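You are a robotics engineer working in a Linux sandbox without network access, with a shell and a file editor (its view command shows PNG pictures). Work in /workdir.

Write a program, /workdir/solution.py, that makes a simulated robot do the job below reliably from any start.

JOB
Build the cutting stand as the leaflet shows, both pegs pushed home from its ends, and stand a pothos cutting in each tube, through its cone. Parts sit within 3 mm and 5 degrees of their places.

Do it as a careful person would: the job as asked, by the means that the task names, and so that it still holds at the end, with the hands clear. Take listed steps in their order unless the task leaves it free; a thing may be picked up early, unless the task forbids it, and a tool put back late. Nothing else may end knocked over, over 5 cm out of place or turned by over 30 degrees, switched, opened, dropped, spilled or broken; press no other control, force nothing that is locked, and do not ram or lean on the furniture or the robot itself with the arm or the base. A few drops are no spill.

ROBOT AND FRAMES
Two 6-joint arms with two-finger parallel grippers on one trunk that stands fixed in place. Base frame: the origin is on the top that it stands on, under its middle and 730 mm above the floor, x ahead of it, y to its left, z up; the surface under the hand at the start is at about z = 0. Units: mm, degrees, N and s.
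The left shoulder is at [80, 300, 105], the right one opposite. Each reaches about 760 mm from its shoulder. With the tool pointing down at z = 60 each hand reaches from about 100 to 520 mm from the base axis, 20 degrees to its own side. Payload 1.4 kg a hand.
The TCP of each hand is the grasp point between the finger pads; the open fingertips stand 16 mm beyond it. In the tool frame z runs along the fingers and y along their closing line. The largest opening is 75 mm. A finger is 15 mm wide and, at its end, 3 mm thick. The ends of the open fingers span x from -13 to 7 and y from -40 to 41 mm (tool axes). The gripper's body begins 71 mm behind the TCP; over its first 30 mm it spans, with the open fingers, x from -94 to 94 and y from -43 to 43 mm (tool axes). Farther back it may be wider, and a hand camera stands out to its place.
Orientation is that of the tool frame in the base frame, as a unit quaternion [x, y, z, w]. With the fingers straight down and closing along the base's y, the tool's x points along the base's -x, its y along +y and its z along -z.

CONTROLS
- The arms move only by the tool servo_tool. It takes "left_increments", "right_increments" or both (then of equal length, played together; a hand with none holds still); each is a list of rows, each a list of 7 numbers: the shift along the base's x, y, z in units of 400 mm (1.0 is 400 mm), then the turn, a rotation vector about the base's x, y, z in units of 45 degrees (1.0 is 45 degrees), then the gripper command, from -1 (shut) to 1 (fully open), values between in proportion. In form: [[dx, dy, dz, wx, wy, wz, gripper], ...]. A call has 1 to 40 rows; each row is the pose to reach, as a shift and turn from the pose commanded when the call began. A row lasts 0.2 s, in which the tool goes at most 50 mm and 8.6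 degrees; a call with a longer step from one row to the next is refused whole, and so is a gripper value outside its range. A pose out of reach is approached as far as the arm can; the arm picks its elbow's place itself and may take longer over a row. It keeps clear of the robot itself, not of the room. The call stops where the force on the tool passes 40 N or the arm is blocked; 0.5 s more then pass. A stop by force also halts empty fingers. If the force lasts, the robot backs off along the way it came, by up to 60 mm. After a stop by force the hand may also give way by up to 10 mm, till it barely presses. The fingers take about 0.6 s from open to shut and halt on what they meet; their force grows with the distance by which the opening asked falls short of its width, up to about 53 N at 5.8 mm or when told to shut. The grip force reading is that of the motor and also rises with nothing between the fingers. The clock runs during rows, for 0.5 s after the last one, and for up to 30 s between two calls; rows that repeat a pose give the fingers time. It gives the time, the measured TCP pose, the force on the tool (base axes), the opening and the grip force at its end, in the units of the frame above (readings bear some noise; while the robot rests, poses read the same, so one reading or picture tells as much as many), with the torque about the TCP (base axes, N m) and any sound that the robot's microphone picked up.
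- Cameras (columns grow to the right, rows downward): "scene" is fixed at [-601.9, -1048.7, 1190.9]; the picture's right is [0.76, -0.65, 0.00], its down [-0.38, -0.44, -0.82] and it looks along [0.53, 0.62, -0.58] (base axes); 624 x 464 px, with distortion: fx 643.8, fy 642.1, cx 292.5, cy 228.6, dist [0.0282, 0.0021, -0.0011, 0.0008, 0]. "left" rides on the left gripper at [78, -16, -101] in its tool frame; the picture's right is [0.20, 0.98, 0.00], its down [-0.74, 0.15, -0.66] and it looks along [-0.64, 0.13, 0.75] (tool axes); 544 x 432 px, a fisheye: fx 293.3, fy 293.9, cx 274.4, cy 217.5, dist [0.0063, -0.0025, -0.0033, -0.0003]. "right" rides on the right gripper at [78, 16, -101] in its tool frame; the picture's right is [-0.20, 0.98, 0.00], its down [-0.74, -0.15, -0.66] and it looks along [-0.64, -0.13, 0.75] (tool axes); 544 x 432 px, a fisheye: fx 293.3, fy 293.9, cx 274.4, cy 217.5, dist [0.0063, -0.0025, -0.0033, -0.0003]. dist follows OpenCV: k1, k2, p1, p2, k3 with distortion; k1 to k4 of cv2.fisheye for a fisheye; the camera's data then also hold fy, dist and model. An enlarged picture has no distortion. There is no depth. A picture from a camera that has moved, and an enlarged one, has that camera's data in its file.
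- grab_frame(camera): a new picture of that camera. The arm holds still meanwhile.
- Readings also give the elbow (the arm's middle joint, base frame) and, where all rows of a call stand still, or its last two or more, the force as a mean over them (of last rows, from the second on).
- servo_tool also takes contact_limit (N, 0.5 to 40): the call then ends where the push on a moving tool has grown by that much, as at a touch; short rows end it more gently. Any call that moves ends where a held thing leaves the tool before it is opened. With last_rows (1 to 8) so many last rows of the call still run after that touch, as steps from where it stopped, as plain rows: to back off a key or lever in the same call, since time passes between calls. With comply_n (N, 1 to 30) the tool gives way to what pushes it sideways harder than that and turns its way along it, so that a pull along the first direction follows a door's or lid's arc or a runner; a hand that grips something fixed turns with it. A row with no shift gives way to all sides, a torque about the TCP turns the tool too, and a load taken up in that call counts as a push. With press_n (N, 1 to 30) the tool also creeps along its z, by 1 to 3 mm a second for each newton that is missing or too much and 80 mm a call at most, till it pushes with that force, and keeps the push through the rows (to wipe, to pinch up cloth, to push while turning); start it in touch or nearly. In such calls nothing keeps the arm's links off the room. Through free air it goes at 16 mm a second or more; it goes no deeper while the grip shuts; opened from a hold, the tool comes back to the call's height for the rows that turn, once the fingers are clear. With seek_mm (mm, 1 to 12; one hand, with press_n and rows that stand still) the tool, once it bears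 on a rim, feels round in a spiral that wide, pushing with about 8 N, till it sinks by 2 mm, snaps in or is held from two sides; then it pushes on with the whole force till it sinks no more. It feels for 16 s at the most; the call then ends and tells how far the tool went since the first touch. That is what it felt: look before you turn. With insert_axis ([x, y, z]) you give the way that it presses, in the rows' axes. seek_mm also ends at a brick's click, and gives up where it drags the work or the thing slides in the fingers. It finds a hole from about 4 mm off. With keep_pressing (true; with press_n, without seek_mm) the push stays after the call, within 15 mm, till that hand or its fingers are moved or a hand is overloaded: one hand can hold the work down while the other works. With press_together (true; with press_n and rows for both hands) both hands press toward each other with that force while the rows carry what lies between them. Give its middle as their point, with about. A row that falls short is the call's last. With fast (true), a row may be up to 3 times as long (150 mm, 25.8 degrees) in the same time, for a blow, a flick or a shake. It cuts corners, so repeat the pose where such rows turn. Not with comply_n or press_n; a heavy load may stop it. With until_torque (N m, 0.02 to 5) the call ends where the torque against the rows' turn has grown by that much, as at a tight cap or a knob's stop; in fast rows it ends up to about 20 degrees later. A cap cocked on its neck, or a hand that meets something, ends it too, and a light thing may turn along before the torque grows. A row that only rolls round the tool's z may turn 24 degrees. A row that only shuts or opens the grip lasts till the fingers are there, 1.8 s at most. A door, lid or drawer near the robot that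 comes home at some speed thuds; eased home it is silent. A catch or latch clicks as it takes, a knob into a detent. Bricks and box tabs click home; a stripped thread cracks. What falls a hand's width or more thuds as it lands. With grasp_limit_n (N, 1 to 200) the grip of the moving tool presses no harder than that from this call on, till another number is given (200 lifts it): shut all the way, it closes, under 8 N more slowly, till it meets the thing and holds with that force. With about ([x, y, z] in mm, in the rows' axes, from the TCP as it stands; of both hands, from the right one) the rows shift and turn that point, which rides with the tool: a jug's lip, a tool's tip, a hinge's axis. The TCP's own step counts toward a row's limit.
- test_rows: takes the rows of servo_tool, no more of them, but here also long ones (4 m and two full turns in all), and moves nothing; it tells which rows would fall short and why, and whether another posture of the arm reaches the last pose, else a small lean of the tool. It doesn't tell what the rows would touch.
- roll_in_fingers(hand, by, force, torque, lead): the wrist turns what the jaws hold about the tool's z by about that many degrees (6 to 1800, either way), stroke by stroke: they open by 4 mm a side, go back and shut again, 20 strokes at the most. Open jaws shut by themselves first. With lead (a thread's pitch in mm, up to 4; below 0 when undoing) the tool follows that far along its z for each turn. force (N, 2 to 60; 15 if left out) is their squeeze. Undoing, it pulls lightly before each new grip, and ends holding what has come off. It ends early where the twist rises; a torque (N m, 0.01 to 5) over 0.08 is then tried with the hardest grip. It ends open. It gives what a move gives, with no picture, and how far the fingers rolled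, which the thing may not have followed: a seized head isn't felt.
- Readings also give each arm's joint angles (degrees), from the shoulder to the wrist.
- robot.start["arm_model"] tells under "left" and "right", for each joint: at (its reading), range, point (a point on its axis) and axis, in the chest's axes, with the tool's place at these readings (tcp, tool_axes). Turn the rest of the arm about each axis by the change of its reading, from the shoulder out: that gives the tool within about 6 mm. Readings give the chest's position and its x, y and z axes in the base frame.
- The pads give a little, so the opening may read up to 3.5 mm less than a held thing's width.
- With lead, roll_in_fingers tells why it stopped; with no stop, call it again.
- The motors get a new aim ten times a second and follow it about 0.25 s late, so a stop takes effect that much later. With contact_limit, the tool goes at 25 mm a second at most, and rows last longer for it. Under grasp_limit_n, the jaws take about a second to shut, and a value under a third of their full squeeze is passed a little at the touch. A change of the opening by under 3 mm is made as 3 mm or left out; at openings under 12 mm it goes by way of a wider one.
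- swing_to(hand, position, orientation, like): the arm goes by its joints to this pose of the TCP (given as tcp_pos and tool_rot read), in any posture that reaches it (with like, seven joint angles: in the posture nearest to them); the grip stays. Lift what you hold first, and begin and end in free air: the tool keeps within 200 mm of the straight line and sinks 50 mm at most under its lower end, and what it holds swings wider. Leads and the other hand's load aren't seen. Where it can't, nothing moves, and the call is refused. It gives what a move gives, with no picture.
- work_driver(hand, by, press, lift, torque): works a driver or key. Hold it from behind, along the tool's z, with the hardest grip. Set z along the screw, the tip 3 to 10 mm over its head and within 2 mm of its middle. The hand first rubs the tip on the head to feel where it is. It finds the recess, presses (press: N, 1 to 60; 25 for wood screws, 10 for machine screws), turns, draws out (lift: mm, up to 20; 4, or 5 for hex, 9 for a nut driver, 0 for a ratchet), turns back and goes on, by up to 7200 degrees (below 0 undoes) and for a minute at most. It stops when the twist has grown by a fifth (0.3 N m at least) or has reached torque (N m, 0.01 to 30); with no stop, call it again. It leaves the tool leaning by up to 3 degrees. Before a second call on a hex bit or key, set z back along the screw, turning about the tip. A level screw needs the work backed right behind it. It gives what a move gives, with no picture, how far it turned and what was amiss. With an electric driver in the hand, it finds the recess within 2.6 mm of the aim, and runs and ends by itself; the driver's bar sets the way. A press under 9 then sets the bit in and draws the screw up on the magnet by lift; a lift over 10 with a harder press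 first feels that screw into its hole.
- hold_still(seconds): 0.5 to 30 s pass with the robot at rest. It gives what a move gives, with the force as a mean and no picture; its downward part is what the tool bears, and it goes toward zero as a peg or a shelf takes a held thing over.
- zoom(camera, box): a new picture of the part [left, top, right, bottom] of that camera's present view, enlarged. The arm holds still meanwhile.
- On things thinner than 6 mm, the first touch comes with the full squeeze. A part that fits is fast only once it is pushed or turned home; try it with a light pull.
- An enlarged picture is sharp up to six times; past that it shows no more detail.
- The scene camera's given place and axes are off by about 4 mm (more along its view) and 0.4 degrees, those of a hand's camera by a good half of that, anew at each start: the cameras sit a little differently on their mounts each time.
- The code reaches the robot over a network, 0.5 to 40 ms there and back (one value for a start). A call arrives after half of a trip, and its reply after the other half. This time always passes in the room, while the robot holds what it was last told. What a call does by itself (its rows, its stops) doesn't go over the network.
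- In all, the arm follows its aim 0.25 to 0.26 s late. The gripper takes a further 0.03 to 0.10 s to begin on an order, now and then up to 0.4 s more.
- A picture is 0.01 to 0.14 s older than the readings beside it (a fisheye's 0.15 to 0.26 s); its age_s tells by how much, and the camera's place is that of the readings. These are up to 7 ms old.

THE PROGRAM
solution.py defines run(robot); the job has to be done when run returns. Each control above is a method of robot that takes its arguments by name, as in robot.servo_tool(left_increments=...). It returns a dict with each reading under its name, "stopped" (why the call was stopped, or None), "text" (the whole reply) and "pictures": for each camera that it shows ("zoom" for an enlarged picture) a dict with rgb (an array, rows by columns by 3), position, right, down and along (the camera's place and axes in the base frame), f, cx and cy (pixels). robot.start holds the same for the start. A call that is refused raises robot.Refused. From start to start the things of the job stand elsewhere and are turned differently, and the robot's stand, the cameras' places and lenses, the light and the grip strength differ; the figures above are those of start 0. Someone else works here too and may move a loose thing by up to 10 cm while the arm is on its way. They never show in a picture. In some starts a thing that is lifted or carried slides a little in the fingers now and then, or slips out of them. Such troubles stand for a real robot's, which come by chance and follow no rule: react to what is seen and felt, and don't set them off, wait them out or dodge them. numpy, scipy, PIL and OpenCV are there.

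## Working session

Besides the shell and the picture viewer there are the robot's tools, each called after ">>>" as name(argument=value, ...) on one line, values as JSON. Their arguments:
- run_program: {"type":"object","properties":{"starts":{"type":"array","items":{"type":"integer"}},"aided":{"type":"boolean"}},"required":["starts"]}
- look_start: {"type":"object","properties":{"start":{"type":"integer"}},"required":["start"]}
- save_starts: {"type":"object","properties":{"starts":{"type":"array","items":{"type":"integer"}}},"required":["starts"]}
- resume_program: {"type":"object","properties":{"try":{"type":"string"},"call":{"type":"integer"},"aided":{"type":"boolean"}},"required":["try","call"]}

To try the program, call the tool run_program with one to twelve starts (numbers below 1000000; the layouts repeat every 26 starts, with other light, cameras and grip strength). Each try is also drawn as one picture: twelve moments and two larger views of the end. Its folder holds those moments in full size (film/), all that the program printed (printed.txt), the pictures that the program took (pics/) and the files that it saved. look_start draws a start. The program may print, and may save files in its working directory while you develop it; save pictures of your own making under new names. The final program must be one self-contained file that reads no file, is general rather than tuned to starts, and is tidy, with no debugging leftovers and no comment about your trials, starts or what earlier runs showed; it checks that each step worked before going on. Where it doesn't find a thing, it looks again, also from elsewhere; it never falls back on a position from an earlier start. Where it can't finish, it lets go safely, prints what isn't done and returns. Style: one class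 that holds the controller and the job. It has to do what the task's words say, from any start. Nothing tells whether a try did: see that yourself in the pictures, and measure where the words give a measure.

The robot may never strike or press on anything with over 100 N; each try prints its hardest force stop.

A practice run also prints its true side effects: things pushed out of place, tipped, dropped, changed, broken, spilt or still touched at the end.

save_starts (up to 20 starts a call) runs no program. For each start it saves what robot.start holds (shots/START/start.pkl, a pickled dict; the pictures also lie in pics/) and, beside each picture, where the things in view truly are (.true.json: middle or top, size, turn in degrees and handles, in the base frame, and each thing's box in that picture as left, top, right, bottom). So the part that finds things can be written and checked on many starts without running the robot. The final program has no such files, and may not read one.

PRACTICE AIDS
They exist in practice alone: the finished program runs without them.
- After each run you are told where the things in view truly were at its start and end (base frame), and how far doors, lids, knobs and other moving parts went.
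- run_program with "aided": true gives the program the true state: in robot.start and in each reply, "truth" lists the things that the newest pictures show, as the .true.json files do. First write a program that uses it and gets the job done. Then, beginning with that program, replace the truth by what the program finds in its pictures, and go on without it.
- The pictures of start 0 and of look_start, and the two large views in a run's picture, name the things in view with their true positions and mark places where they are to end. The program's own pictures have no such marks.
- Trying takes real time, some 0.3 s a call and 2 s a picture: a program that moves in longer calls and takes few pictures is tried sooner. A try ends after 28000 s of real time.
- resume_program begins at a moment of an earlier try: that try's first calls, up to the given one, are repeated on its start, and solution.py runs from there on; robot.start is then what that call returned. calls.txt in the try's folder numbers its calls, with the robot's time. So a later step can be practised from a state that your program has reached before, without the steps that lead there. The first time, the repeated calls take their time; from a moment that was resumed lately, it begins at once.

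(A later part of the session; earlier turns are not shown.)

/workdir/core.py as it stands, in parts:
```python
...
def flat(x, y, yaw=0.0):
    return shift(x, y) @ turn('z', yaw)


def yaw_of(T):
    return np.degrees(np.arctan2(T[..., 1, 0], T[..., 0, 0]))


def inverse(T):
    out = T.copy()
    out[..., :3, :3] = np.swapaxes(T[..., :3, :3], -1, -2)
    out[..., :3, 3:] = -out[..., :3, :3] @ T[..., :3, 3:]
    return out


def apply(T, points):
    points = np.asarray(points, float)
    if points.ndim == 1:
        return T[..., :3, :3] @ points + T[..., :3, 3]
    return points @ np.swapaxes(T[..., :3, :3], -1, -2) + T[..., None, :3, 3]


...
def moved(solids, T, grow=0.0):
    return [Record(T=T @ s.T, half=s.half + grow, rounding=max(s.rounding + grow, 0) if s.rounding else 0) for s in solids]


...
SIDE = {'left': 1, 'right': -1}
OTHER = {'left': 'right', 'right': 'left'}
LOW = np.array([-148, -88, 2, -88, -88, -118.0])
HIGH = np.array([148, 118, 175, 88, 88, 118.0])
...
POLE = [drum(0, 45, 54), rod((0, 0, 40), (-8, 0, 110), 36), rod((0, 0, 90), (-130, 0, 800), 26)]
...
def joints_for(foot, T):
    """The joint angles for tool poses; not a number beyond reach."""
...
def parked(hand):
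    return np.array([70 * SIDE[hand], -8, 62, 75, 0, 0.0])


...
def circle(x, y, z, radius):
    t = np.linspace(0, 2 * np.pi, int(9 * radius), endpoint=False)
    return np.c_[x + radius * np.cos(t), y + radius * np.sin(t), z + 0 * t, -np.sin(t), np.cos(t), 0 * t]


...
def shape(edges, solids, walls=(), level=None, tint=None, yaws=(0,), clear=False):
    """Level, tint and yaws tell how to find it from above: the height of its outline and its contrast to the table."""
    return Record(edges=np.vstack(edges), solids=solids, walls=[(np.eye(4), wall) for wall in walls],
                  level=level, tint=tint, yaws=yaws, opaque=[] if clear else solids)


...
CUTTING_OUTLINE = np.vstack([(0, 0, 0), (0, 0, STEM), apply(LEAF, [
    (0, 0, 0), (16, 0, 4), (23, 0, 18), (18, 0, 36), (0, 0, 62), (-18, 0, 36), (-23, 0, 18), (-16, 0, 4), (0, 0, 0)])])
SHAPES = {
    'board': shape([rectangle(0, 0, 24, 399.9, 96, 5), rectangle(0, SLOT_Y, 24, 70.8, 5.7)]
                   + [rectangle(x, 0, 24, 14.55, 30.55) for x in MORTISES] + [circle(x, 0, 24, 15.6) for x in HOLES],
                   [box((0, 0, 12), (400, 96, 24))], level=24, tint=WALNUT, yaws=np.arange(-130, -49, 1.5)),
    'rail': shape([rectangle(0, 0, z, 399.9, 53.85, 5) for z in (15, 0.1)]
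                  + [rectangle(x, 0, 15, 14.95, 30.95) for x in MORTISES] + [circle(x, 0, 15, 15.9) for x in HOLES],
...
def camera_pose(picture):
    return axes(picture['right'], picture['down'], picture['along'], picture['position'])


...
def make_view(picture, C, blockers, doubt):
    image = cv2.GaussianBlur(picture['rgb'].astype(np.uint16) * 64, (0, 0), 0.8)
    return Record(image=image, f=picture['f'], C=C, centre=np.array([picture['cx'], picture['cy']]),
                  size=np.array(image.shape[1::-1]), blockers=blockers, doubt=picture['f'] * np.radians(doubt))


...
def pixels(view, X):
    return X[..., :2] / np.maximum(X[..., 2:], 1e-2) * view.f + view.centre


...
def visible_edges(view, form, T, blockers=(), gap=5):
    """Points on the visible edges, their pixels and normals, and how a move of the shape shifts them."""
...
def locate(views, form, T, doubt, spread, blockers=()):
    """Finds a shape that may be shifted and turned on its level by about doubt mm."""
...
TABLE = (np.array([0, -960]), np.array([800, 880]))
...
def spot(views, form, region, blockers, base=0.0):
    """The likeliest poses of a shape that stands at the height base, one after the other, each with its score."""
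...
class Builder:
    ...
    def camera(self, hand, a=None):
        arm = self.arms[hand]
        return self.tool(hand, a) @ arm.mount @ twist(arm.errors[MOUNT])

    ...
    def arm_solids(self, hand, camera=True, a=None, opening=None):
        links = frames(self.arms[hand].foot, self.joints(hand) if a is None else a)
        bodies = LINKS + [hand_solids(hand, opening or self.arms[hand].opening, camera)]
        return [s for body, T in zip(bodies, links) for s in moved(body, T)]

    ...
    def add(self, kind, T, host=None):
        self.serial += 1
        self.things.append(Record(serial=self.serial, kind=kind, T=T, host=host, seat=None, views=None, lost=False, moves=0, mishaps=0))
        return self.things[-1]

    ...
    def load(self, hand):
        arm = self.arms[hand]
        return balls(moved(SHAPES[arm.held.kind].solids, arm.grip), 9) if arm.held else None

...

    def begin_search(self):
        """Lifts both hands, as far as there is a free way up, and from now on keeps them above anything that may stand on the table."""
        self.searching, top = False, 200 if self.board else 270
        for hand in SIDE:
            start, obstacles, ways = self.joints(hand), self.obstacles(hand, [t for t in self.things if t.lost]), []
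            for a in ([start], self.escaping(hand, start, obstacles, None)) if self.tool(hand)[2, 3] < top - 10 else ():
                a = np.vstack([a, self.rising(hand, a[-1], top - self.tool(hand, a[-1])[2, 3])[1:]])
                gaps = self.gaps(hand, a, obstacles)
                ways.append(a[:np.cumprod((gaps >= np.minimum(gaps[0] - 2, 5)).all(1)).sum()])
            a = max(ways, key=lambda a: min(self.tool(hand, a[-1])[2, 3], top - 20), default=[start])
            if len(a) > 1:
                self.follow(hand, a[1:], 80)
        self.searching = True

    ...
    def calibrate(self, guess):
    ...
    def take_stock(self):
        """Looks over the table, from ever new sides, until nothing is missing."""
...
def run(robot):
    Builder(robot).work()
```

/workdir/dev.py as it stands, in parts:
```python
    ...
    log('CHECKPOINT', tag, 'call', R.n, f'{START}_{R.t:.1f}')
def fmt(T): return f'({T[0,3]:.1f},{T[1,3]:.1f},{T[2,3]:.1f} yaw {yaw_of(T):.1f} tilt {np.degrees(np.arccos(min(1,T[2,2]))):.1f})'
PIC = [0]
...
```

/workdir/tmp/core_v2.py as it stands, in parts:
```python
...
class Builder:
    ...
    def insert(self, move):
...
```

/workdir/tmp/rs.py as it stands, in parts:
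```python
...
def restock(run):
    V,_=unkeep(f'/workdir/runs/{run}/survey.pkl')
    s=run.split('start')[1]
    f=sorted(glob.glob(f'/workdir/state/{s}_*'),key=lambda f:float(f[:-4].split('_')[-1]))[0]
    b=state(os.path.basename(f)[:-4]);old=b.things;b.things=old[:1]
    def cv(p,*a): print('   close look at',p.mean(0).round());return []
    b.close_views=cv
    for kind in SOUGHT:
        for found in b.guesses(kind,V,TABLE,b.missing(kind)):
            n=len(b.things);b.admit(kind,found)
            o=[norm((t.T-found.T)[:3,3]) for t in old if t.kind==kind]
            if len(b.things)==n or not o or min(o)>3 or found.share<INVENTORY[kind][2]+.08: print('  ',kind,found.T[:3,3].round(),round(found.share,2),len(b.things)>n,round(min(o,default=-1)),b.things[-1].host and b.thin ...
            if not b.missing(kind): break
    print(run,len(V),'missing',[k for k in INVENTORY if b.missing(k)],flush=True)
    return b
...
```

```bash
cd /workdir && sed -n 655,953p core.py; sed -n 1344,1409p core.py
```

```text
def edge_maps(view, tolerance):
    """For each of eight directions, how well an edge of that direction shows near each pixel."""
    light, warmth, _ = cv2.split(cv2.GaussianBlur(tones(view), (0, 0), 0.7))
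    channels = [light, 2 * warmth]
    slopes = [(cv2.Sobel(c, -1, 1, 0) / 8, cv2.Sobel(c, -1, 0, 1) / 8) for c in channels]
    size = 2 * int(tolerance / 2) + 1
    maps = []
    for a in np.arange(8) * np.pi / 8:
        c, s = float(np.cos(a)), float(np.sin(a))
        m = cv2.magnitude(*[x * c + y * s for x, y in slopes]) - 1.5 * cv2.magnitude(*[y * c - x * s for x, y in slopes])
        m = cv2.GaussianBlur(cv2.dilate(np.clip((m - 0.005) / 0.03, 0, 1), np.ones((size, size))), (0, 0), tolerance / 2)
        maps.append(m - 0.7 * cv2.blur(m, (8 * size + 1, 8 * size + 1)))
    return np.array(maps)


def match(view, form, T, poses, tolerance, blockers=()):
    """How well the edges of a shape, as seen at T, suit the picture at each of the poses."""
    points, _, normal, _ = visible_edges(view, form, T, blockers)
    if not len(points):
        return np.zeros(len(poses))
    pick = slice(None, None, len(points) // 120 + 1)
    direction = np.round(np.arctan2(normal[pick, 1], normal[pick, 0]) / np.pi * 8).astype(int) % 8
    uv = np.round(pixels(view, apply(inverse(view.C) @ poses, points[pick]))).astype(int)
    inside = (uv >= 0).all(2) & (uv < view.size).all(2)
    uv = np.clip(uv, 0, view.size - 1)
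    return (edge_maps(view, tolerance)[direction, uv[..., 1], uv[..., 0]] * inside).mean(1)


def best_fit(views, form, expected, poses, scores, spread, blockers=()):
    """Fits a shape from the expected pose and from the best few others, one of which has to suit clearly better to be taken."""
    best, scores = fit(views, form, expected, expected, spread, blockers), scores.copy()
    marks, bar = corners(form.solids)[::3], best.share + 0.06
    scores[norm(apply(poses, marks) - apply(best.T, marks)).max(1) < 2] = -9
    for _ in range(3):
        if best.share > 0.85:
            break
        T = poses[scores.argmax()]
        found = fit(views, form, T, T @ twist(untwist(inverse(T) @ expected).clip(np.negative(spread), spread)), spread, blockers)
        if found.share > bar:
            best, bar = found, found.share
        scores[norm(apply(poses, marks) - apply(T, marks)).max(1) < 4] = -9
    return best


def locate(views, form, T, doubt, spread, blockers=()):
    """Finds a shape that may be shifted and turned on its level by about doubt mm."""
    body = corners(moved(form.solids, T))
    middle = flat(*(body.min(0) + body.max(0))[:2] / 2, yaw_of(T))
    reach, step = norm(body[:, :2] - middle[:2, 3]).max(), max(doubt / 7, 0.5)
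    limit = min(np.degrees(doubt / reach), 12, spread[5] ** 2) * (len(form.yaws) > 1 or abs(T[2, 2]) < 0.9)
    turns = span(limit, np.degrees(1.5 * step / reach))
    poses = middle @ flat(*grid(span(doubt, step), span(doubt, step), turns).T) @ inverse(middle) @ T
    scores = sum((match(v, form, T, poses, max(3, step * v.f / norm(v.C[:3, 3] - T[:3, 3])), blockers) for v in views), np.zeros(len(poses)))
    return best_fit(views, form, T, poses, scores, spread, blockers)


def locate_along(views, form, T, way, lean, blockers):
    """Finds a shape that is at T or has stopped short of it by up to the way; if short, it may lean in the mouth of its hole."""
    options = grid(np.arange(0, norm(way) + 1, 1.4), span(lean, 1.5), span(lean, 1.5))
    gap, x, y = options[(options[:, 0] > 5) | (norm(options[:, 1:]) == 0)].T
    mouth = shift(*T[:3, 3] + 0.9 * way)
    poses = mouth @ turn('x', x) @ turn('y', y) @ inverse(mouth) @ shift(*np.outer(unit(way), gap)) @ T
    return best_fit(views, form, T, poses, sum(match(v, form, T, poses, 4, blockers) for v in views), SEATED, blockers)


def locate_held(view, form, tool, grip, doubt, spread, blockers):
    """Finds a shape that may have slid and turned between the fingers by about doubt mm; gives its pose in the tool frame."""
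    pads = turn('y', np.degrees(np.arctan2(grip[0, 2], grip[2, 2])))
    held, T, step = joined([(form, inverse(pads) @ grip)]), tool @ pads, doubt / 7
    x, z, angle, cant = grid(span(doubt, step), span(doubt, step), span(doubt, step * 1.4), span(spread[3], 1.4)).T
    poses = T @ shift(x, 0, z) @ turn('y', angle) @ turn('x', cant)
    found = best_fit([view], held, T, poses, match(view, held, T, poses, max(3, step * view.f / 150), blockers), spread, blockers)
    found.T = inverse(tool) @ found.T @ inverse(pads) @ grip
    found.share *= min(found.count / 40, 1)
    return found


def warmth(views, form, T, blockers):
    """How warm the colour is where the views would show a shape."""
    points = apply(T, balls(form.solids, 5)[:, :3])
    values = np.concatenate([sample(tones(v), pixels(v, apply(inverse(v.C), points)))[shows(v, points, blockers), 1] for v in views])
    return np.median(values) if len(values) else 0.0


# ---------------------------------------------------------------- maps
# A map shows a level plane from above, put together from many views; rows run along x, columns along y.

TABLE = (np.array([0, -960]), np.array([800, 880]))
CELL = 2.0


def onto_plane(view, image, z, region):
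    scale = image.shape[1] / view.size[0]
    centre = (view.centre + 0.5) * scale - 0.5
    M = inverse(view.C) @ shift(*region[0], z)
    H = np.array([[view.f * scale, 0, centre[0]], [0, view.f * scale, centre[1]], [0, 0, 1]]) @ (M[:3, [1, 0, 3]] * (CELL, CELL, 1))
    size = ((region[1] - region[0]) / CELL).astype(int)
    return cv2.warpPerspective(image, H, (size[1], size[0]), flags=cv2.INTER_LINEAR | cv2.WARP_INVERSE_MAP)


def coarse_rays(view):
    """The lines of sight through every eighth pixel, and the shape of their picture."""
    rows, columns = view.size[::-1] // 8
    uv = (grid(np.arange(rows), np.arange(columns))[:, ::-1] + 0.5) * view.size[0] / columns
    return unit(np.c_[(uv - view.centre) / view.f, np.ones(len(uv))] @ view.C[:3, :3].T), (rows, columns)


def trust(view, z, blockers):
    """A small picture of how well each part of a view shows the plane."""
    eye, (rays, size) = view.C[:3, 3], coarse_rays(view)
    steep = np.maximum(-rays[:, 2], 1e-3)
    length = (eye[2] - z) / steep
    weight = steep / (1 + (length / view.f / 1.2) ** 3) * (steep > 0.2) * ~hidden(eye, eye + rays * length[:, None], view.blockers + blockers)
    return cv2.erode(weight.reshape(size).astype(np.float32), np.ones((3, 3)), borderType=cv2.BORDER_CONSTANT, borderValue=0)


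def overhead(views, z, region, blockers):
    """The mean tones on a plane, its edges as vectors of twice their angle, and how well it was seen."""
    total, weights = 0, 1e-4
    for view in views:
        weight = onto_plane(view, trust(view, z, blockers), z, region)
        tone = onto_plane(view, tones(view), z, region)
        gx, gy = (cv2.Sobel(tone[..., :2], -1, *order) / 8 for order in ((0, 1), (1, 0)))
        xx, yy, xy = (product[..., 0] + product[..., 1] for product in (gx * gx, gy * gy, gx * gy))
        power = xx + yy + 0.025 ** 2
        total = total + weight[..., None] * cv2.merge([*cv2.split(tone), (xx - yy) / power, 2 * xy / power])
        weights = weights + weight
    total /= weights[..., None]
    total[weights < 2e-3, :3] = np.median(total[weights >= 2e-3, :3], 0) if (weights >= 2e-3).any() else 0
    return total


def from_above(form, rest):
    """A shape that has fallen over, reduced to its outline at half its height."""
    solids, offsets = moved(form.solids, rest), span(120, 1)
    level = apply(rest, form.edges[:, :3])[:, 2].max() / 2
    inside = np.min([distance(s, grid(offsets, offsets, (level,))) for s in solids], 0).reshape(len(offsets), -1) < 0.5
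    contour = max(cv2.findContours(inside.T.astype(np.uint8), cv2.RETR_EXTERNAL, cv2.CHAIN_APPROX_NONE)[0], key=len)
    points = cv2.approxPolyDP(contour, 1.2, True)[:, 0] + offsets[0]
    return shape([loop([(*p, level) for p in points], 0)], solids, level=level, tint=form.tint or GLASS, yaws=np.arange(0, 360, 8))


def spot(views, form, region, blockers, base=0.0):
    """The likeliest poses of a shape that stands at the height base, one after the other, each with its score."""
    chart = overhead(views, base + form.level, region, blockers)
    reach = norm(corners(form.solids)[:, :2]).max()
    step = CELL * (2 if reach > 60 else 1)
    chart = cv2.resize(chart, None, fx=CELL / step, fy=CELL / step, interpolation=cv2.INTER_AREA)
    offsets = span(reach + 14, step)
    cells = grid(offsets, offsets, (form.level - 1,))
    rim = form.edges[(abs(form.edges[:, 2] - form.level) < 1.5) & (abs(form.edges[:, 5]) < 0.1)]
    scores, yaws = np.zeros(chart.shape[:2], np.float32), np.zeros(chart.shape[:2])
    for yaw in form.yaws:
        index = np.round((apply(turn('z', yaw), rim[:, :3])[:, :2] - offsets[0]) / step).astype(int)
        kernel = np.zeros((len(offsets),) * 2, complex)
        np.add.at(kernel, tuple(index.T), -np.exp(2j * np.radians(yaw)) * (rim[:, 3] + 1j * rim[:, 4]) ** 2 / len(rim))
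        score = cv2.filter2D(chart[..., 3], -1, kernel.real) + cv2.filter2D(chart[..., 4], -1, kernel.imag)
        if form.tint:
            depth = np.min([distance(s, cells) for s in moved(form.solids, turn('z', yaw))], 0).reshape(kernel.shape)
            inner, outer = depth < 0, (depth > 3) & (depth < 14)
            contrast = cv2.filter2D(chart[..., :3] @ np.float32(form.tint), -1, inner / inner.sum() - outer / outer.sum())
            score = (score + 0.1) * np.clip(contrast / np.dot(form.tint, form.tint), 0, 1.2)
        yaws[score > scores] = yaw
        scores = np.maximum(scores, score)
    places = grid(*[np.arange(n) for n in scores.shape]) * step + region[0] + (step - CELL) / 2
    scores = scores.ravel()
    for _ in range(25):
        i = scores.argmax()
        yield flat(*places[i], yaws.flat[i]) @ shift(z=base), scores[i]
        scores[norm(places - places[i]) < min(1.5 * reach, 50)] = 0


# ---------------------------------------------------------------- cuttings

# Marks on a cutting that look green, with their weights; those below zero lie just beside it.
CUTTING_MARKS = np.vstack([
    grid((0,), (0,), np.linspace(2, STEM, 16), (1,)), [(0, 8, 171, 1), (0, 0, -5, -1), (0, 0, -10, -0.5), (0, -3, 174, -0.5)],
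    np.c_[apply(LEAF, grid((-14, 0, 14), (0,), (8, 17, 26, 35))), np.full(12, 0.5)],
    np.c_[apply(LEAF, [(0, 0, 52)]), 1]])


def green_maps(views, blockers, printed):
    """For each view, how green its pixels are and how far they see. Printed things, and the room beyond the table, have green of their own."""
    out = []
    for view in views:
        eye, (rays, size) = view.C[:3, 3], coarse_rays(view)
        depth = 1000 * free_share(eye, eye + 1000 * rays, view.blockers + blockers)
        if printed is not None:
            depth[hidden(eye, eye + 1000 * rays, printed) | (eye[2] + 1000 * rays[:, 2] > 0)] = 0
        depth = cv2.resize(cv2.erode(depth.reshape(size).astype(np.float32), np.ones((3, 3))), tuple(view.size), interpolation=cv2.INTER_NEAREST)
        out.append(cv2.merge([np.clip(10 * tones(view)[..., 2] - 0.4, 0, 1) * (depth > 0), depth]))
    return out


def softened(chart, blur, grow=3):
    return cv2.merge([cv2.GaussianBlur(cv2.dilate(chart[..., 0], np.ones((grow, grow))), (0, 0), blur), chart[..., 1]])


def green_marks(views, maps, poses):
    """For each mark of a cutting at each of the poses: how much green the views show there, and how many of them see it."""
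    points, green, count = apply(poses, CUTTING_MARKS[:, :3]), 0, 0
    for view, chart in zip(views, maps):
        X = apply(inverse(view.C), points)
        found = cv2.remap(chart, pixels(view, X).astype(np.float32), None, cv2.INTER_LINEAR)
        seen = found[..., 1] > norm(X)
        green, count = green + found[..., 0] * seen, count + seen
    return green, count


def greenness(views, maps, poses):
    """How well a cutting at each of the poses suits the views."""
    green, count = green_marks(views, maps, poses)
    return (green + 0.1) / (count + 0.3) @ CUTTING_MARKS[:, 3] / CUTTING_MARKS[:, 3].clip(0).sum()


def green_share(views, maps, T):
    """The share of a cutting's marks in sight that look green; less if few are in sight."""
    green, count = green_marks(views, [softened(m, 0.3) for m in maps], T[None])
    weight = CUTTING_MARKS[:, 3].clip(0)
    return float(green[0] @ weight / max(count[0] @ weight, 4))


def fit_cutting(views, maps, T, pivot, spread, rng, lying=False):
    """Shifts a cutting and turns it about a pivot, by about the spread, to where it suits the views best."""
    doubt = max(spread[:3])
    mean, scatter, cutting = np.zeros(6), np.diag(np.array(spread, float)) ** 2, inverse(pivot) @ T
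    for blur in (doubt, doubt / 2, 1.0):
        soft = [softened(m, blur * v.f / norm(v.C[:3, 3] - T[:3, 3]), 1) for v, m in zip(views, maps)]
        for _ in range(7):
            steps = rng.multivariate_normal(mean, scatter, 300)
            poses = pivot @ twist(steps) @ cutting
            lowest = apply(poses, CUTTING_OUTLINE)[..., 2].min(1)
            scores = greenness(views, soft, poses) - 0.002 * norm(steps / spread) ** 2 * (not lying)
            best = steps[np.argsort(scores + lying * (0.01 * lowest.clip(max=0) - 0.001 * lowest.clip(0, 25)))[-30:]]
            mean, scatter = best.mean(0), 0.4 * scatter + 0.8 * np.cov(best.T)
    T = pivot @ twist(mean) @ cutting
    return T, greenness(views, [softened(m, 0.3) for m in maps], T[None])[0]


def fit_lying_cutting(views, maps, T, doubt, rng):
    T, score = fit_cutting(views, maps, T, T @ shift(z=STEM / 2), doubt * np.array([1, 1, 1, 0.6, 0.6, 3]), rng, True)
    return shift(z=max(2.7 - apply(T, CUTTING_OUTLINE[:2])[:, 2].min(), 0)) @ T, score


def fit_standing_cutting(views, maps, seat, rng):
    """Finds a cutting that leans in its cone, or has stopped short on its way in."""
    n, neck = 6000, shift(z=92)
    lean = twist(np.c_[rng.normal(0, 3, (n, 2)), rng.exponential(60, n) * (rng.random(n) < 0.3), rng.normal(0, 5, (n, 2)), np.zeros(n)])
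    poses = seat @ neck @ lean @ turn('z', rng.uniform(0, 360, n)) @ inverse(neck)
    order = np.argsort(-greenness(views, [softened(m, 5) for m in maps], poses))[:3]
    return max((fit_cutting(views, maps, T, T @ neck, np.array([3, 3, 6, 3, 3, 15]), rng) for T in poses[order]), key=lambda result: result[1])


def stem_guesses(view, chart):
    """Poses for a cutting along each thin green line of a view."""
    size = int(11 * view.f / (1.3 * view.C[2, 3])) | 1
    mask = (chart[..., 0] > 0.5).astype(np.uint8)
    leaves = cv2.dilate(cv2.morphologyEx(mask, cv2.MORPH_OPEN, np.ones((size, size))), np.ones((size, size)))
    lines = cv2.HoughLinesP(mask & ~leaves, 1, np.pi / 360, 4 * size, minLineLength=5 * size, maxLineGap=2 * size)
    kept, heights = [], grid((3, 12, 25, 45, 60, 80, 100), (3, 12, 24, 40, 55))
    for ends in sorted([] if lines is None else lines.reshape(-1, 2, 2), key=lambda e: -norm(e[1] - e[0])):
        if all(abs(np.linalg.det([unit(k[1] - k[0]), ends.mean(0) - k[0]])) > size for k in kept):
            kept.append(ends)
    out = []
    for ends in kept + [k[::-1] for k in kept]:
        rays = np.c_[(ends - view.centre) / view.f, (1, 1)] @ view.C[:3, :3].T
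        points = view.C[:3, 3] + rays * ((heights - view.C[2, 3]) / rays[:, 2])[..., None]
        way = unit(points[:, 1] - points[:, 0])
        along = turn('z', np.degrees(np.arctan2(way[:, 1], way[:, 0]))) @ turn('y', np.degrees(np.arccos(way[:, 2])))
        poses = np.vstack([shift(*points[:, 0].T) @ along, shift(*points[:, 1].T) @ along @ shift(z=-STEM)])
        poses = (poses[:, None] @ turn('z', np.arange(0, 360, 30))).reshape(-1, 4, 4)
        out.append(poses[apply(poses, CUTTING_OUTLINE)[..., 2].min(1) > -12])
    return out


def spot_cuttings(views, maps, region, count, standing, rng):
    """The likeliest poses of cuttings that lie about or have one of the standing poses, each with its score."""
    soft = [softened(m, 2) for m in maps]
    guesses = standing + [poses for v, m in zip(views, maps) for poses in stem_guesses(v, m)]
    guesses = [poses[greenness(views, soft, poses).argmax()] for poses in guesses]
    guesses = np.array([T for T in guesses if ((T[:2, 3] > region[0] - 80) & (T[:2, 3] < region[1] + 80)).all()])
    found = []
    for _ in range(count if len(guesses) else 0):
        order = np.argsort(-greenness(views, soft, guesses))[:3]
        found.append(max((fit_lying_cutting(views, maps, guesses[i], 4, rng) for i in order), key=lambda result: result[1]))
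        for view, *charts in zip(views, maps, soft):
            erase_cutting(view, charts, found[-1][0])
    return found


def erase_cutting(view, charts, T):
    """Takes the green of a cutting that is accounted for out of a view's maps."""
    X = apply(inverse(view.C) @ T, CUTTING_OUTLINE)
    if (X[:, 2] > 30).all():
        uv, mask = pixels(view, X).astype(np.int32), np.zeros(view.size[::-1], np.uint8)
        cv2.fillPoly(mask, [uv[2:]], 1)
        cv2.polylines(mask, [uv], False, 1, int(11 * view.f / X[:, 2].mean()) + 1)
        for chart in charts:
            chart[..., 0] *= 1 - mask
    def tour(self, hand, postures):
        """Goes to each of the postures in turn, the nearest first, and rests there."""
        if postures:
            self.park(OTHER[hand])
        while postures:
            here = self.joints(hand)
            if self.go(hand, postures.pop(int(np.argmin([abs(a - here).max() for a in postures])))):
                self.take_reply(self.robot.hold_still(seconds=0.5))
                yield

    def scan(self, region, count, views):
        """So many more views that each spot of a region has been seen from above, and several times."""
        spots = grid(np.arange(max(region[0][0], 60), min(region[1][0], 730), 45),
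                     np.arange(max(region[0][1], -820), min(region[1][1], 830), 45), (0, 100.0))
        for solid in self.solids([t for t in self.known() if t is self.board]):
            spots[distance(solid, spots) <= 0, 2] = 26

        def quality(C):
            sight = spots - C[..., None, :3, 3]
            return np.clip(-1.4 * unit(sight)[..., 2] - 0.2, 0, 1) * np.clip(450 / norm(sight), 0, 1)

        blockers, options, worth = POLE + self.blockers(), [], []
        for hand in SIDE:
            a = self.rng.uniform((-110, -45, 40, 20, -80, -140), (110, 50, 150, 130, 80, 140), (4000, 6)).clip(LOW + 5, HIGH - 5)
            a = a[(self.tool(hand, a)[:, 2, 3] > 150) & (self.camera(hand, a)[:, 2, 2] < -0.5)][:700]
            a = a[self.clearance(hand, a, self.obstacles(hand, other_parked=True)) > 30]
            options += [(hand, posture) for posture in a]
            worth.append(self.in_sight(hand, a, spots, blockers, WIDE) * quality(self.camera(hand, a)))
        worth, chosen = np.vstack(worth), []
        seen = sum((shows(v, spots, blockers) * quality(v.C) for v in views), np.zeros(len(spots)))
        for _ in range(count):
            chosen.append((worth @ 0.15 ** seen).argmax())
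            seen += worth[chosen[-1]]
            worth[chosen[-1]] = 0
        return [self.look(hand, frame=WIDE) for hand in SIDE
                for _ in self.tour(hand, [options[i][1] for i in chosen if options[i][0] == hand])]

    def viewpoints(self, hand, points, count, blockers, steep):
        """Postures from which the hand's camera sees the points from close by and from different sides, and what the worst one costs."""
        arm, middle, n = self.arms[hand], points.mean(0), 12000
        uniform = self.rng.uniform
        eye = shift(*middle) @ turn('z', uniform(0, 360, n)) @ turn('y', uniform(0, 90, n)) @ shift(z=uniform(170, 430, n))
        C = eye @ turn('x', 180) @ turn('z', uniform(0, 360, n)) @ turn('x', uniform(-32, -5, n)) @ turn('y', uniform(-28, 28, n))
        a = self.solve(hand, C @ inverse(arm.mount @ twist(arm.errors[MOUNT])))
        sight = C[:, :3, 3] - middle
        cost = norm(sight) / 100 + abs(np.degrees(np.arcsin(unit(sight)[:, 2])) - steep) / 15 + abs(a - self.joints(hand)).max(1) / 100
        i = np.flatnonzero((self.slack(hand, a) > 4) & (self.tool(hand, a)[:, 2, 3] > 70 + 70 * self.searching))
        i = i[np.argsort(cost[i])[:1200]]
        i = i[self.clearance(hand, a[i], self.obstacles(hand, other_parked=True)) > 30][:300]
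        if len(i) < count:
            return list(a[i]), 99 - len(i)
        cost, chosen = cost[i] + 6 * (1 - self.in_sight(hand, a[i], points, blockers + POLE + self.other_arm(hand, True)).mean(1)), []
        for _ in range(count):
            worst = cost.min()
            chosen.append(i[cost.argmin()])
            cost = cost + 1.5 / (0.05 + norm(unit(sight[i]) - unit(sight[chosen[-1]]))) ** 1.5
        return list(a[chosen]), worst

    def close_views(self, points, count, blockers, steep=50):
        """Close views of the points, by the free hand that sees them best."""
        plans = {hand: self.viewpoints(hand, points, count, blockers, steep) for hand in SIDE if not self.arms[hand].held}
        hand = min(plans, key=lambda hand: plans[hand][1])
        return [self.look(hand, points) for _ in self.tour(hand, plans[hand][0])]

    # ------------------------------------------------------------ calibration
```

```bash
cd /workdir && sed -n 1410,1501p core.py; sed -n 531,572p core.py; cat zt.py; ls runs/039_start247/pics | head -5; cat runs/039_start247/pics/$(ls runs/039_start247/pics | grep json | sed -n 8p); cut -c1-160 runs/039_start247/printed.txt | head -40; cat tmp/pl.py | head -70
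```

```text
    def board_in_camera(self, hand, errors, read, play, board):
        arm = self.arms[hand]
        a = read + joint_errors(errors, read) + np.eye(6)[0] * play[..., None] * errors[PLAY]
        return inverse(frames(arm.nominal @ twist(errors[FOOT]), a)[-1] @ arm.mount @ twist(errors[MOUNT])) @ board

    def calibration_postures(self, hand, board, count):
        """Postures with the board in sight that together tell the most about the arm's errors."""
        arm = self.arms[hand]
        toward = np.degrees(np.arctan2(*(board - arm.nominal)[1::-1, 3]))
        a = self.rng.uniform((toward - 65, -35, 30, -30, -70, -105), (toward + 65, 65, 135, 80, 70, 105), (6000, 6))
        a = a[(self.tool(hand, a)[:, 2, 3] > 140) & (self.tool(hand, a)[:, 0, 3] > 60)]
        marks = apply(board, grid(span(200, 100), (-48, 48), (24,)))
        a = a[self.in_sight(hand, a, marks).mean(1) > 0.75][:400]
        a = a[self.clearance(hand, a, self.obstacles(hand, other_parked=True)) > 30]
        seen = self.board_in_camera(hand, arm.errors, a, np.zeros(len(a)), board)
        J = np.stack([untwist(inverse(seen) @ self.board_in_camera(hand, arm.errors + d, a, np.zeros(len(a)), board))
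                      for d in np.diag(ERROR_SPREAD) * 0.01], -1) * 100
        J /= np.array([0.4, 0.4, 0.6, 0.3, 0.1, 0.1])[:, None] * (0.3 + norm(seen[:, :3, 3]) / 400)[:, None, None]
        chosen, known = [], np.eye(len(ERROR_SPREAD))
        for _ in range(min(count, len(a))):
            gain = np.linalg.slogdet(np.eye(6) + J @ np.linalg.inv(known) @ np.swapaxes(J, 1, 2))[1]
            gain[chosen] = -9
            chosen.append(gain.argmax())
            known = known + J[chosen[-1]].T @ J[chosen[-1]]
        return list(a[chosen])

    def sight_board(self, hand, board, doubt):
        """Measures the board from where the hand's camera is, whose aim may be off by doubt degrees."""
        arm, form = self.arms[hand], SHAPES['board']
        view = self.look(hand, apply(board, corners(form.solids)), 10 + 4 * doubt)
        turns = grid(*[span(doubt, max(doubt / 8, 0.5))] * 3)
        poses = view.C @ twist(np.c_[0 * turns, turns]) @ inverse(view.C) @ board
        found = best_fit([view], form, board, poses, match(view, form, board, poses, 6), (40, 40, 40, 15, 15, 15))
        if found.share < 0.7 or found.count < 80:
            return None
        doubts = np.linalg.inv(found.information / 0.5 ** 2 + 1e-4 * np.eye(6)) + np.diag([0.2, 0.2, 0.2, 0.25, 0.04, 0.04]) ** 2
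        return Record(hand=hand, read=arm.read, play=arm.play, seen=inverse(view.C) @ found.T,
                      weight=np.linalg.cholesky(np.linalg.inv(doubts)).T)

    def adjust(self, sightings, guess):
        """Finds both arms' errors and the board's place from all sightings of the board."""
        n = len(ERROR_MEAN)
        spread = np.r_[ERROR_SPREAD, ERROR_SPREAD, 12, 12, 2]
        mean = np.r_[ERROR_MEAN, ERROR_MEAN, guess[:2, 3], yaw_of(guess)]
        groups = [(k, hand, {key: np.array([getattr(s, key) for s in sightings if s.hand == hand]) for key in ('read', 'play', 'seen', 'weight')})
                  for k, hand in enumerate(SIDE) if any(s.hand == hand for s in sightings)]

        def misses(x):
            return np.concatenate([(g['weight'] @ untwist(inverse(g['seen']) @ self.board_in_camera(
                hand, x[k * n:k * n + n], g['read'], g['play'], flat(*x[-3:])))[..., None])[..., 0] for k, hand, g in groups])

        x = mean.copy()
        for scale in (100, 12, 5, 4):
            miss = misses(x)
            J = np.stack([(misses(x + d) - miss).ravel() for d in np.diag(spread) * 0.01], -1) * 100
            weight = np.repeat(1 / (1 + (norm(miss) / scale) ** 2), 6)
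            x += spread * np.linalg.solve(J.T @ (J * weight[:, None]) + np.eye(len(x)), -J.T @ (weight * miss.ravel()) - (x - mean) / spread)
        for k, arm in enumerate(self.arms.values()):
            arm.errors = x[k * n:k * n + n]
            arm.foot = arm.nominal @ twist(arm.errors[FOOT])
        return flat(*x[-3:])

    def calibrate(self, guess):
        sightings, board = [], guess
        for hand in SIDE:
            mine = 0
            for _ in self.tour(hand, self.calibration_postures(hand, board, 12)):
                sighting = self.sight_board(hand, board, 7 if mine < 3 else 3)
                if sighting:
                    sightings.append(sighting)
                    mine += 1
                    if mine in (3, 6):
                        board = self.adjust(sightings, guess)
            if mine < 5:
                raise RuntimeError(f'the {hand} camera could not find the base board')
        return self.adjust(sightings, guess)

    # ------------------------------------------------------------ finding things

    def first_sight_of_board(self):
        """The board as the scene camera shows it; the arm on its side bows aside in case it hides the board."""
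        views, form = [], SHAPES['board']
        hand = 'left' if self.scene_pose[1, 3] > 0 else 'right'
        self.park(OTHER[hand])
        for posture in (parked(hand), (95 * SIDE[hand], 25, 60, 60, 0, 0), (50 * SIDE[hand], 30, 60, 45, 0, 0)):
            self.go(hand, np.array(posture, float))
            views += [self.look('scene', grid((200, 580), (y - 230, y + 230), (0, 30)), 0) for y in (-300, 0, 300)]
            guesses = [(score, locate(views, form, T, 8, (8, 8, 8, 0.4, 0.4, 3))) for (T, score), _ in zip(spot(views, form, TABLE, []), range(4))]
            score, found = max(guesses, key=lambda guess: guess[0] * guess[1].share)
            if score > 0.55 and found.share > 0.7:
                break
        return flat(*found.T[:2, 3], yaw_of(found.T))
def camera_pose(picture):
    return axes(picture['right'], picture['down'], picture['along'], picture['position'])


def lens_pixels(lens, X):
    """Where points of a camera's frame fall in its plain picture."""
    k = lens['dist']
    if lens['model'] == 'fisheye':
        angle = np.arctan2(norm(X[..., :2]), X[..., 2])
        xy = unit(X[..., :2]) * (angle * (1 + k[0] * angle ** 2 + k[1] * angle ** 4))[..., None]
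    else:
        xy = X[..., :2] / np.maximum(X[..., 2:], 1)
        xy = xy * (1 + k[0] * (xy ** 2).sum(-1, keepdims=True))
    return xy * lens['f'] + (lens['cx'], lens['cy'])


def make_view(picture, C, blockers, doubt):
    image = cv2.GaussianBlur(picture['rgb'].astype(np.uint16) * 64, (0, 0), 0.8)
    return Record(image=image, f=picture['f'], C=C, centre=np.array([picture['cx'], picture['cy']]),
                  size=np.array(image.shape[1::-1]), blockers=blockers, doubt=picture['f'] * np.radians(doubt))


def tones(view):
    """How light, how warm and how green each pixel is."""
    r, g, b = cv2.split(cv2.log(view.image.astype(np.float32) / 64 + 10))
    return cv2.merge([(r + g + b) / 3, r - b, g - np.maximum(r, b)])


def pixels(view, X):
    return X[..., :2] / np.maximum(X[..., 2:], 1e-2) * view.f + view.centre


def sample(image, uv):
    u = uv.reshape(len(uv), -1, 2).astype(np.float32)
    out = cv2.remap(image, u, None, cv2.INTER_LINEAR, borderMode=cv2.BORDER_REPLICATE)
    return out.reshape(uv.shape[:-1] + image.shape[2:])


def shows(view, points, blockers):
    uv = pixels(view, apply(inverse(view.C), points))
    return (uv > 0).all(1) & (uv < view.size).all(1) & ~hidden(view.C[:3, 3], points, view.blockers + blockers)

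import glob,sys
d=f'/workdir/runs/{sys.argv[1]}'
F=sorted(glob.glob(d+'/pics/*_zoom.png'),key=lambda f:int(f.split('/')[-1].split('_')[0]))
Z=[l.split() for l in open(d+'/calls.txt') if 'zoom' in l]
print(' '.join(f"{f.split('/')[-1][:-9]}@{float(z[1]):.0f}" for f,z in zip(F,Z) if float(sys.argv[2])<float(z[1])<float(sys.argv[3])))
000_left.json
000_left.png
000_right.json
000_right.png
000_scene.json
{"position": [-340.5, -897.1, 1605.6], "right": [0.8434, -0.5373, 0.0], "down": [-0.4291, -0.6735, -0.6019], "along": [0.3234, 0.5076, -0.7986], "f": 1796.1, "cx": 182.6, "cy": 174.8, "age_s": 0.097}  488 s  The right hand brings the upright at (452, -348) to its seat.
  570 s  The right hand brings the upright at (450, -288) to its seat.
  637 s  The right hand brings the rail at (243, -28) to its seat.
  753 s  The right hand brings the peg at (163, -345) to its seat.
  904 s  The left hand brings the cutting at (328, 520) to a better place.
  978 s  The left hand brings the tube at (375, 273) to a better place.
 1020 s  peg step: the tube slipped out of the left hand
 1591 s  peg step: the tube cannot be found
 1816 s  The left hand brings the tube at (338, 354) to a better place.
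 1877 s  The left hand brings the peg at (149, 281) to a better place.
 1948 s  The left hand brings the peg at (301, 277) to its seat.
 2064 s  The right hand brings the plate at (455, -423) to its seat.
 2179 s  The left hand brings the tube at (229, 364) to its seat.
 2259 s  The left hand brings the tube at (583, 493) to its seat.
 2339 s  The left hand brings the tube at (455, 517) to its seat.
 2419 s  tube step: no tube can be brought to its seat
 2419 s  tube step: no tube can be brought to its seat
 2419 s  tube step: no tube can be brought to its seat
 2419 s  tube step: no tube can be brought to its seat
 2419 s  tube step: no tube can be brought to its seat
 2419 s  tube step: no tube can be brought to its seat
 2419 s  tube step: no tube can be brought to its seat
 2419 s  tube step: no tube can be brought to its seat
 2419 s  tube step: no tube can be brought to its seat
 2419 s  tube step: no tube can be brought to its seat
 2419 s  tube step: no tube can be brought to its seat
 2419 s  tube step: no tube can be brought to its seat
 2419 s  tube step: no tube can be brought to its seat
 2419 s  tube step: no tube can be brought to its seat
 2419 s  tube step: no tube can be brought to its seat
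 2455 s  Not done: 1 x tube, 4 x cone, 4 x cutting
import time,os
os.environ['OMP_NUM_THREADS']='1'
from ds import *
np.set_printoptions(precision=1)
def state(n):
    F=[f'/workdir/tmp/st/{n}.pkl'] if '_' not in str(n) else glob.glob(f'/workdir/state/{n}*')
    b=Builder.__new__(Builder);b.__dict__.update(pickle.load(open(F[0],'rb'))[1]);b.measured=lambda t:True;b.searching=False
    for t in b.things:
        t.moves=getattr(t,'moves',0);t.lost=getattr(t,'lost',False)
        if t.kind=='cutting': t.T=shift(z=max(2.7-apply(t.T,CUTTING_OUTLINE[:2])[:,2].min(),0))@t.T
    if not hasattr(b,'tabletop'): b.tabletop=np.vstack([grid((60,),(-330,330)),corners(b.solids(b.things))[:,:2]])
    for a in b.arms.values(): a.bearing=np.zeros(6)
    return b
def desc(b,m):
    if m is None: return 'NONE'
    G=m.grip;f=[i for i,p in enumerate(GRIPS[m.thing.kind]) if p is m.part][0]
    return f"{m.thing.kind[:3]}{m.thing.serial}({m.thing.T[0,3]:.0f},{m.thing.T[1,3]:.0f}) {m.hand[0]}{f} c{m.cost:.0f} L{np.degrees(np.arccos(-G[2,2])):.0f}"+('' if m.seat is not None else '>({:.0f},{:.0f})'.format(*m.leave.stations[0][:2,3]))
def draw_map(b,name='/workdir/tmp/o.png',k=1):
    im=np.full((800*k,1600*k,3),255,np.uint8)
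    def px(P): return np.c_[(800-P[:,1])*k,(760-P[:,0])*k].astype(np.int32)
    for a in b.arms.values(): cv2.circle(im,tuple(px(a.foot[None,:3,3])[0].tolist()),50*k,(0,0,0),1)
    for t in b.things:
        for s in b.solids([t]): cv2.polylines(im,[cv2.convexHull(px(corners([s])))],True,(0,140,0) if t.kind=='cutting' else (0,0,200),1)
        cv2.putText(im,f'{t.kind[:2]}{t.serial}',tuple(px(t.T[None,:3,3])[0].tolist()),0,.5*k,(200,0,0))
    if name: cv2.imwrite(name,im)
    return im
def simulate(n,verbose=False,b=None):
    b=b or state(n);t0=time.time();out=[];worst=0
    for kind,seats in STEPS.items():
        for it in range(len(seats)+8):
            free=b.free_seats(kind)
            if not free or not b.loose(kind): break
            t1=time.time();m=b.next_move(kind,free);worst=max(worst,time.time()-t1)
            if not m: pickle.dump((0,{k:v for k,v in b.__dict__.items() if k!='measured'}),open(f'/workdir/tmp/st/{n}s.pkl','wb'));return out+[f'STUCK {kind} '+str([(t.serial,t.T[:3,3].round().tolist()) for t in b.loose(kind)])],b
            if verbose or m.seat is None or m.cost>FAIR_COST: out.append(desc(b,m))
            t=m.thing
            if m.seat is None:
                t.T=shift(*b.rng.normal(size=2)*2,-2.3*(t.kind=='cutting'))@m.leave.stations[0]@m.turn;t.host=None;t.moves+=1
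            else:
                t.T=b.board.T@m.seat@m.turn;t.seat=m.seat;t.host=b.board
                if kind=='cutting': t.T=t.T@shift(z=92)@turn('x',-7)@shift(z=-92)
        else: return out+['LOOP '+kind],b
    return out+[f'ok {time.time()-t0:.0f}s worst {worst:.0f}s'],b
if __name__=='__main__':
    for n in sys.argv[1:]:
        if n!='-v': print(n,' | '.join(simulate(n,'-v' in sys.argv)[0]),flush=True)
```

```bash
cd /workdir && cat tmp/ds.py | head -20; cat runs/039_start247/pics/000_left.json; echo; ls shots | head -30 | tr '\n' ' '; python3 zt.py 039_start247 0 130; echo; python3 zt.py 039_start247 960 1820; ls runs/039_start247 | head -20
```

```text
import sys,pickle,cv2,numpy as np,glob
sys.path.insert(0,'/workdir')
from core import *
np.set_printoptions(precision=2,suppress=True,linewidth=170)
def load(n,run=None):
    f=sorted(glob.glob(f'/workdir/runs/{run or "*"}_start{n}/data.pkl'))[-1]
    d=pickle.load(open(f,'rb'));V=[]
    for t,v in d['views']:
        rgb=cv2.imdecode(v['rgb'],1)
        w=make_view(dict(rgb=rgb,f=v['f'],cx=v['centre'][0],cy=v['centre'][1]),v['C'],v['blockers']);w.tag=t;w.rgb=rgb;V.append(w)
    d['views']=V
    t=[t for t in d['truth'] if 'board' in t['name']][0]
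    d['fix']=d['board']@inverse(flat(*t['centre'][:2],t['yaw']))
    for t in d['truth']: t['T']=d['fix']@flat(*t['centre'][:2],t['yaw'])
    return d
def sheet(ims,cols=6,size=320,name='/workdir/tmp/o.png'):
    ims=[cv2.resize(i,(size,size),interpolation=cv2.INTER_AREA) for i in ims]
    while len(ims)%cols: ims.append(ims[0]*0)
    cv2.imwrite(name,np.vstack([np.hstack(ims[i:i+cols]) for i in range(0,len(ims),cols)])[...,::-1])
def upright(v):
{"position": [320.9, 279.6, 214.7], "right": [-0.2016, 0.9794, -0.0062], "down": [0.7523, 0.159, 0.6394], "along": [0.6272, 0.1242, -0.7689], "f": 293.3, "cx": 274.4, "cy": 217.5, "fy": 293.9, "dist": [0.0063, -0.0025, -0.0033, -0.0003], "model": "fisheye", "age_s": 0.214}
0 1 10 11 12 13 14 15 16 17 18 19 2 20 21 22 23 24 25 3 4 5 6 7 8 9 007@16 008@16 009@16 012@22 013@22 014@22 020@36 024@41 027@45 031@50 034@53 038@59 042@63 046@68 049@72 053@76 057@80 061@88 067@101 070@104 074@109 077@113 081@117 084@121 088@127 091@130

476@961 479@966 482@973 485@978 489@995 498@1014 499@1015 504@1023 507@1027 510@1032 513@1042 517@1054 520@1058 523@1062 526@1064 531@1075 534@1079 538@1107 541@1112 544@1115 549@1126 553@1140 556@1142 559@1146 562@1149 565@1152 570@1194 573@1199 576@1206 580@1225 583@1228 587@1243 593@1261 596@1266 599@1275 602@1284 605@1288 608@1292 611@1296 614@1304 617@1308 620@1311 623@1314 628@1325 631@1330 635@1344 638@1348 641@1351 644@1354 647@1358 650@1363 653@1370 656@1374 659@1382 662@1385 665@1390 669@1394 672@1397 675@1401 678@1406 683@1456 686@1459 689@1462 693@1471 696@1475 699@1479 702@1482 706@1496 709@1501 712@1506 715@1514 718@1523 721@1527 724@1534 727@1537 732@1577 735@1582 738@1591 743@1610 746@1614 749@1619 752@1626 755@1628 758@1633 761@1638 765@1648 771@1665 774@1669 778@1709 781@1714 785@1728 789@1740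 792@1744 795@1747 798@1750 802@1755 805@1759 809@1801 812@1807 815@1816
calls.txt
film
film.png
pics
printed.txt
solution.py
```

>>> save_starts(starts=[247,248,252,254,255,256])

```text
shots/247: start.pkl, pics/000_scene.true.json, pics/000_right.true.json, pics/000_left.true.json
shots/248: start.pkl, pics/000_scene.true.json, pics/000_right.true.json, pics/000_left.true.json
shots/252: start.pkl, pics/000_scene.true.json, pics/000_right.true.json, pics/000_left.true.json
shots/254: start.pkl, pics/000_scene.true.json, pics/000_right.true.json, pics/000_left.true.json
shots/255: start.pkl, pics/000_scene.true.json, pics/000_right.true.json, pics/000_left.true.json
shots/256: start.pkl, pics/000_scene.true.json, pics/000_right.true.json, pics/000_left.true.json
```

```bash
cd /workdir/tmp && cat > off.py <<'EOF'
"""Offline: rebuild calibration and stock of a clean run from its pictures."""
import os
os.environ['OMP_NUM_THREADS']='1'
import sys,pickle,glob,json,cv2,numpy as np,time
sys.path.insert(0,'/workdir')
import core
from core import *
np.set_printoptions(precision=1,suppress=True,linewidth=170)
def fmt(T): return f'({T[0,3]:.1f},{T[1,3]:.1f},{T[2,3]:.1f} yaw {yaw_of(T):.1f} tilt {np.degrees(np.arccos(min(1,T[2,2]))):.1f})'
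class Off(Builder):
    def __init__(s,run):
        s.dir=f'/workdir/runs/{run}';n=run.split('start')[1]
        Builder.__init__(s,Record(start=pickle.load(open(f'/workdir/shots/{n}/start.pkl','rb'))))
        s.nums=sorted(int(f.split('/')[-1].split('_')[0]) for f in glob.glob(s.dir+'/pics/*_zoom.png'))
        s.times=dict(zip(s.nums,[float(l.split()[1]) for l in open(s.dir+'/calls.txt') if 'zoom' in l]))
    def pic(s,k):
        p={a:np.array(v) if isinstance(v,list) else v for a,v in json.load(open(f'{s.dir}/pics/{k:03d}_zoom.json')).items()}
        p['rgb']=cv2.imread(f'{s.dir}/pics/{k:03d}_zoom.png')[...,::-1];return p
    def hands(s,k):
        C=camera_pose(s.pic(k));out={}
        for h,arm in s.arms.items():
            a=joints_for(arm.nominal,C@inverse(arm.mount))
            if (a>LOW-2).all() and (a<HIGH+2).all(): out[h]=a
        return out
    def view(s,k,hand=None,doubt=0.2):
        p=s.pic(k);H=s.hands(k)
        if not H: return make_view(p,s.scene_pose,POLE,doubt)
        if hand not in H: hand=min(H,key=lambda h:abs(H[h][0]))
        s.arms[hand].read=H[hand];s.arms[OTHER[hand]].read=parked(OTHER[hand])
        v=make_view(p,s.camera(hand),[x for h in SIDE for x in moved(s.arm_solids(h,h!=hand),np.eye(4),1 if h==hand else 5)]+POLE,doubt);v.hand=hand;v.k=k;return v
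    def setup(s):
        scene=[k for k in s.nums[:12] if s.pic(k)['position'][2]>900];form=SHAPES['board']
        views=[make_view(s.pic(k),s.scene_pose,POLE,.2) for k in scene]
        g=[(sc,locate(views,form,T,8,(8,8,8,0.4,0.4,3))) for (T,sc),_ in zip(spot(views,form,TABLE,[]),range(4))]
        f=max(g,key=lambda g:g[0]*g[1].share)[1];guess=flat(*f.T[:2,3],yaw_of(f.T))
        rest=[k for k in s.nums if k not in scene];cal={'left':rest[:12],'right':rest[12:24]};cur=[None]
        s.calibration_postures=lambda *a:None
        def tour(hand,_):
            for k in cal[hand]:
                if hand in s.hands(k): cur[0]=s.view(k,hand);yield
        s.tour=tour;s.look=lambda *a,**k:cur[0]
        s.board=s.add('board',s.calibrate(guess))
        s.begin_search=lambda:None;s.close_views=lambda *a:[]
        V=s.series(rest[24:54],0);it=iter([V,[],[]]);s.scan=lambda *a:next(it);s.take_stock()
        for k in ('tour','look','calibration_postures','begin_search','close_views','scan'): delattr(s,k)
        pickle.dump({k:v for k,v in s.__dict__.items() if k!='robot'},open(f'/workdir/tmp/st/off_{s.dir.split("/")[-1]}.pkl','wb'))
    def series(s,ks,doubt=0.2):
        """Views of a tour: left hand first, then right."""
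        H=[s.hands(k) for k in ks]
        cut=min(range(len(ks)+1),key=lambda c:sum(abs(h.get('left' if i<c else 'right',[999])[0]) for i,h in enumerate(H)))
        return [s.view(k,'left' if i<cut else 'right',doubt) for i,k in enumerate(ks)]
    def span(s,t0,t1): return [k for k in s.nums if t0<=s.times[k]<=t1]
def off(run):
    b=Off(run);f=f'/workdir/tmp/st/off_{run}.pkl'
    if os.path.exists(f): b.__dict__.update(pickle.load(open(f,'rb')))
    else: b.setup()
    return b
def draw(v,items=(),tag=''):
    im=np.ascontiguousarray((v.image//64).astype(np.uint8))
    for kind,T,*bl in items:
        if kind=='cutting': cv2.polylines(im,[pixels(v,apply(inverse(v.C)@T,CUTTING_OUTLINE)).astype(np.int32)],False,(255,0,0),1);continue
        for p in visible_edges(v,SHAPES[kind],T,bl[0] if bl else [],9)[1]: cv2.circle(im,(int(p[0]*16+.5),int(p[1]*16+.5)),12,(255,0,0),-1,cv2.LINE_AA,4)
    cv2.putText(im,f'{getattr(v,"k","")} {tag}',(4,20),0,.7,(255,255,0),2);return im
def sheet(ims,cols=4,size=400,name='/workdir/tmp/o.png'):
    out=[]
    for i in ims:
        k=size/max(i.shape[:2]);j=cv2.resize(i,None,fx=k,fy=k,interpolation=cv2.INTER_AREA);c=np.zeros((size,size,3),np.uint8);c[:j.shape[0],:j.shape[1]]=j[:size,:size];out.append(c)
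    while len(out)%cols: out.append(out[0]*0)
    cv2.imwrite(name,np.vstack([np.hstack(out[i:i+cols]) for i in range(0,len(out),cols)])[...,::-1])
if __name__=='__main__':
    b=off(sys.argv[1])
    for t in b.things: print(t.serial,t.kind,fmt(t.T))
EOF
time python3 off.py 039_start247
```

```text
1 board (365.9,-1.7,0.0 yaw -89.8 tilt 0.0)
2 leaflet (491.8,33.9,-0.3 yaw -88.8 tilt 0.5)
3 block (455.8,335.2,-0.0 yaw -89.1 tilt 0.0)
4 carton (659.4,-575.3,-0.1 yaw -101.2 tilt 0.1)
5 rail (242.7,-29.7,-0.3 yaw -94.2 tilt 0.0)
6 rack (450.3,-365.3,0.3 yaw -88.2 tilt 0.0)
7 upright (448.0,-290.3,7.3 yaw -88.2 tilt 0.0)
8 upright (449.9,-350.3,7.3 yaw -88.2 tilt 0.0)
9 plate (452.2,-425.3,12.2 yaw -88.2 tilt 0.0)
10 cone (66.3,-130.3,-0.1 yaw 0.0 tilt 0.0)
11 cone (636.3,-232.7,0.2 yaw 0.0 tilt 0.0)
12 cone (294.1,-481.6,0.3 yaw 0.0 tilt 0.0)
13 cone (311.7,-362.0,0.0 yaw 0.0 tilt 0.0)
14 peg (161.8,-346.4,-0.1 yaw 68.8 tilt 0.0)
15 peg (150.9,280.6,0.2 yaw 11.0 tilt 0.0)
16 tube (376.2,271.8,-0.1 yaw 0.0 tilt 0.1)
17 tube (584.9,492.5,0.1 yaw 0.0 tilt 0.0)
18 tube (338.0,352.4,0.1 yaw -0.0 tilt 0.0)
19 tube (231.0,362.8,0.1 yaw 0.0 tilt 0.1)
20 cutting (523.0,606.9,2.7 yaw -82.4 tilt 89.4)
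21 cutting (330.8,519.6,7.1 yaw -17.4 tilt 91.6)
22 cutting (218.5,496.1,95.1 yaw -85.3 tilt 123.9)
real	0m53.409s
user	0m52.806s
sys	0m1.608s
```

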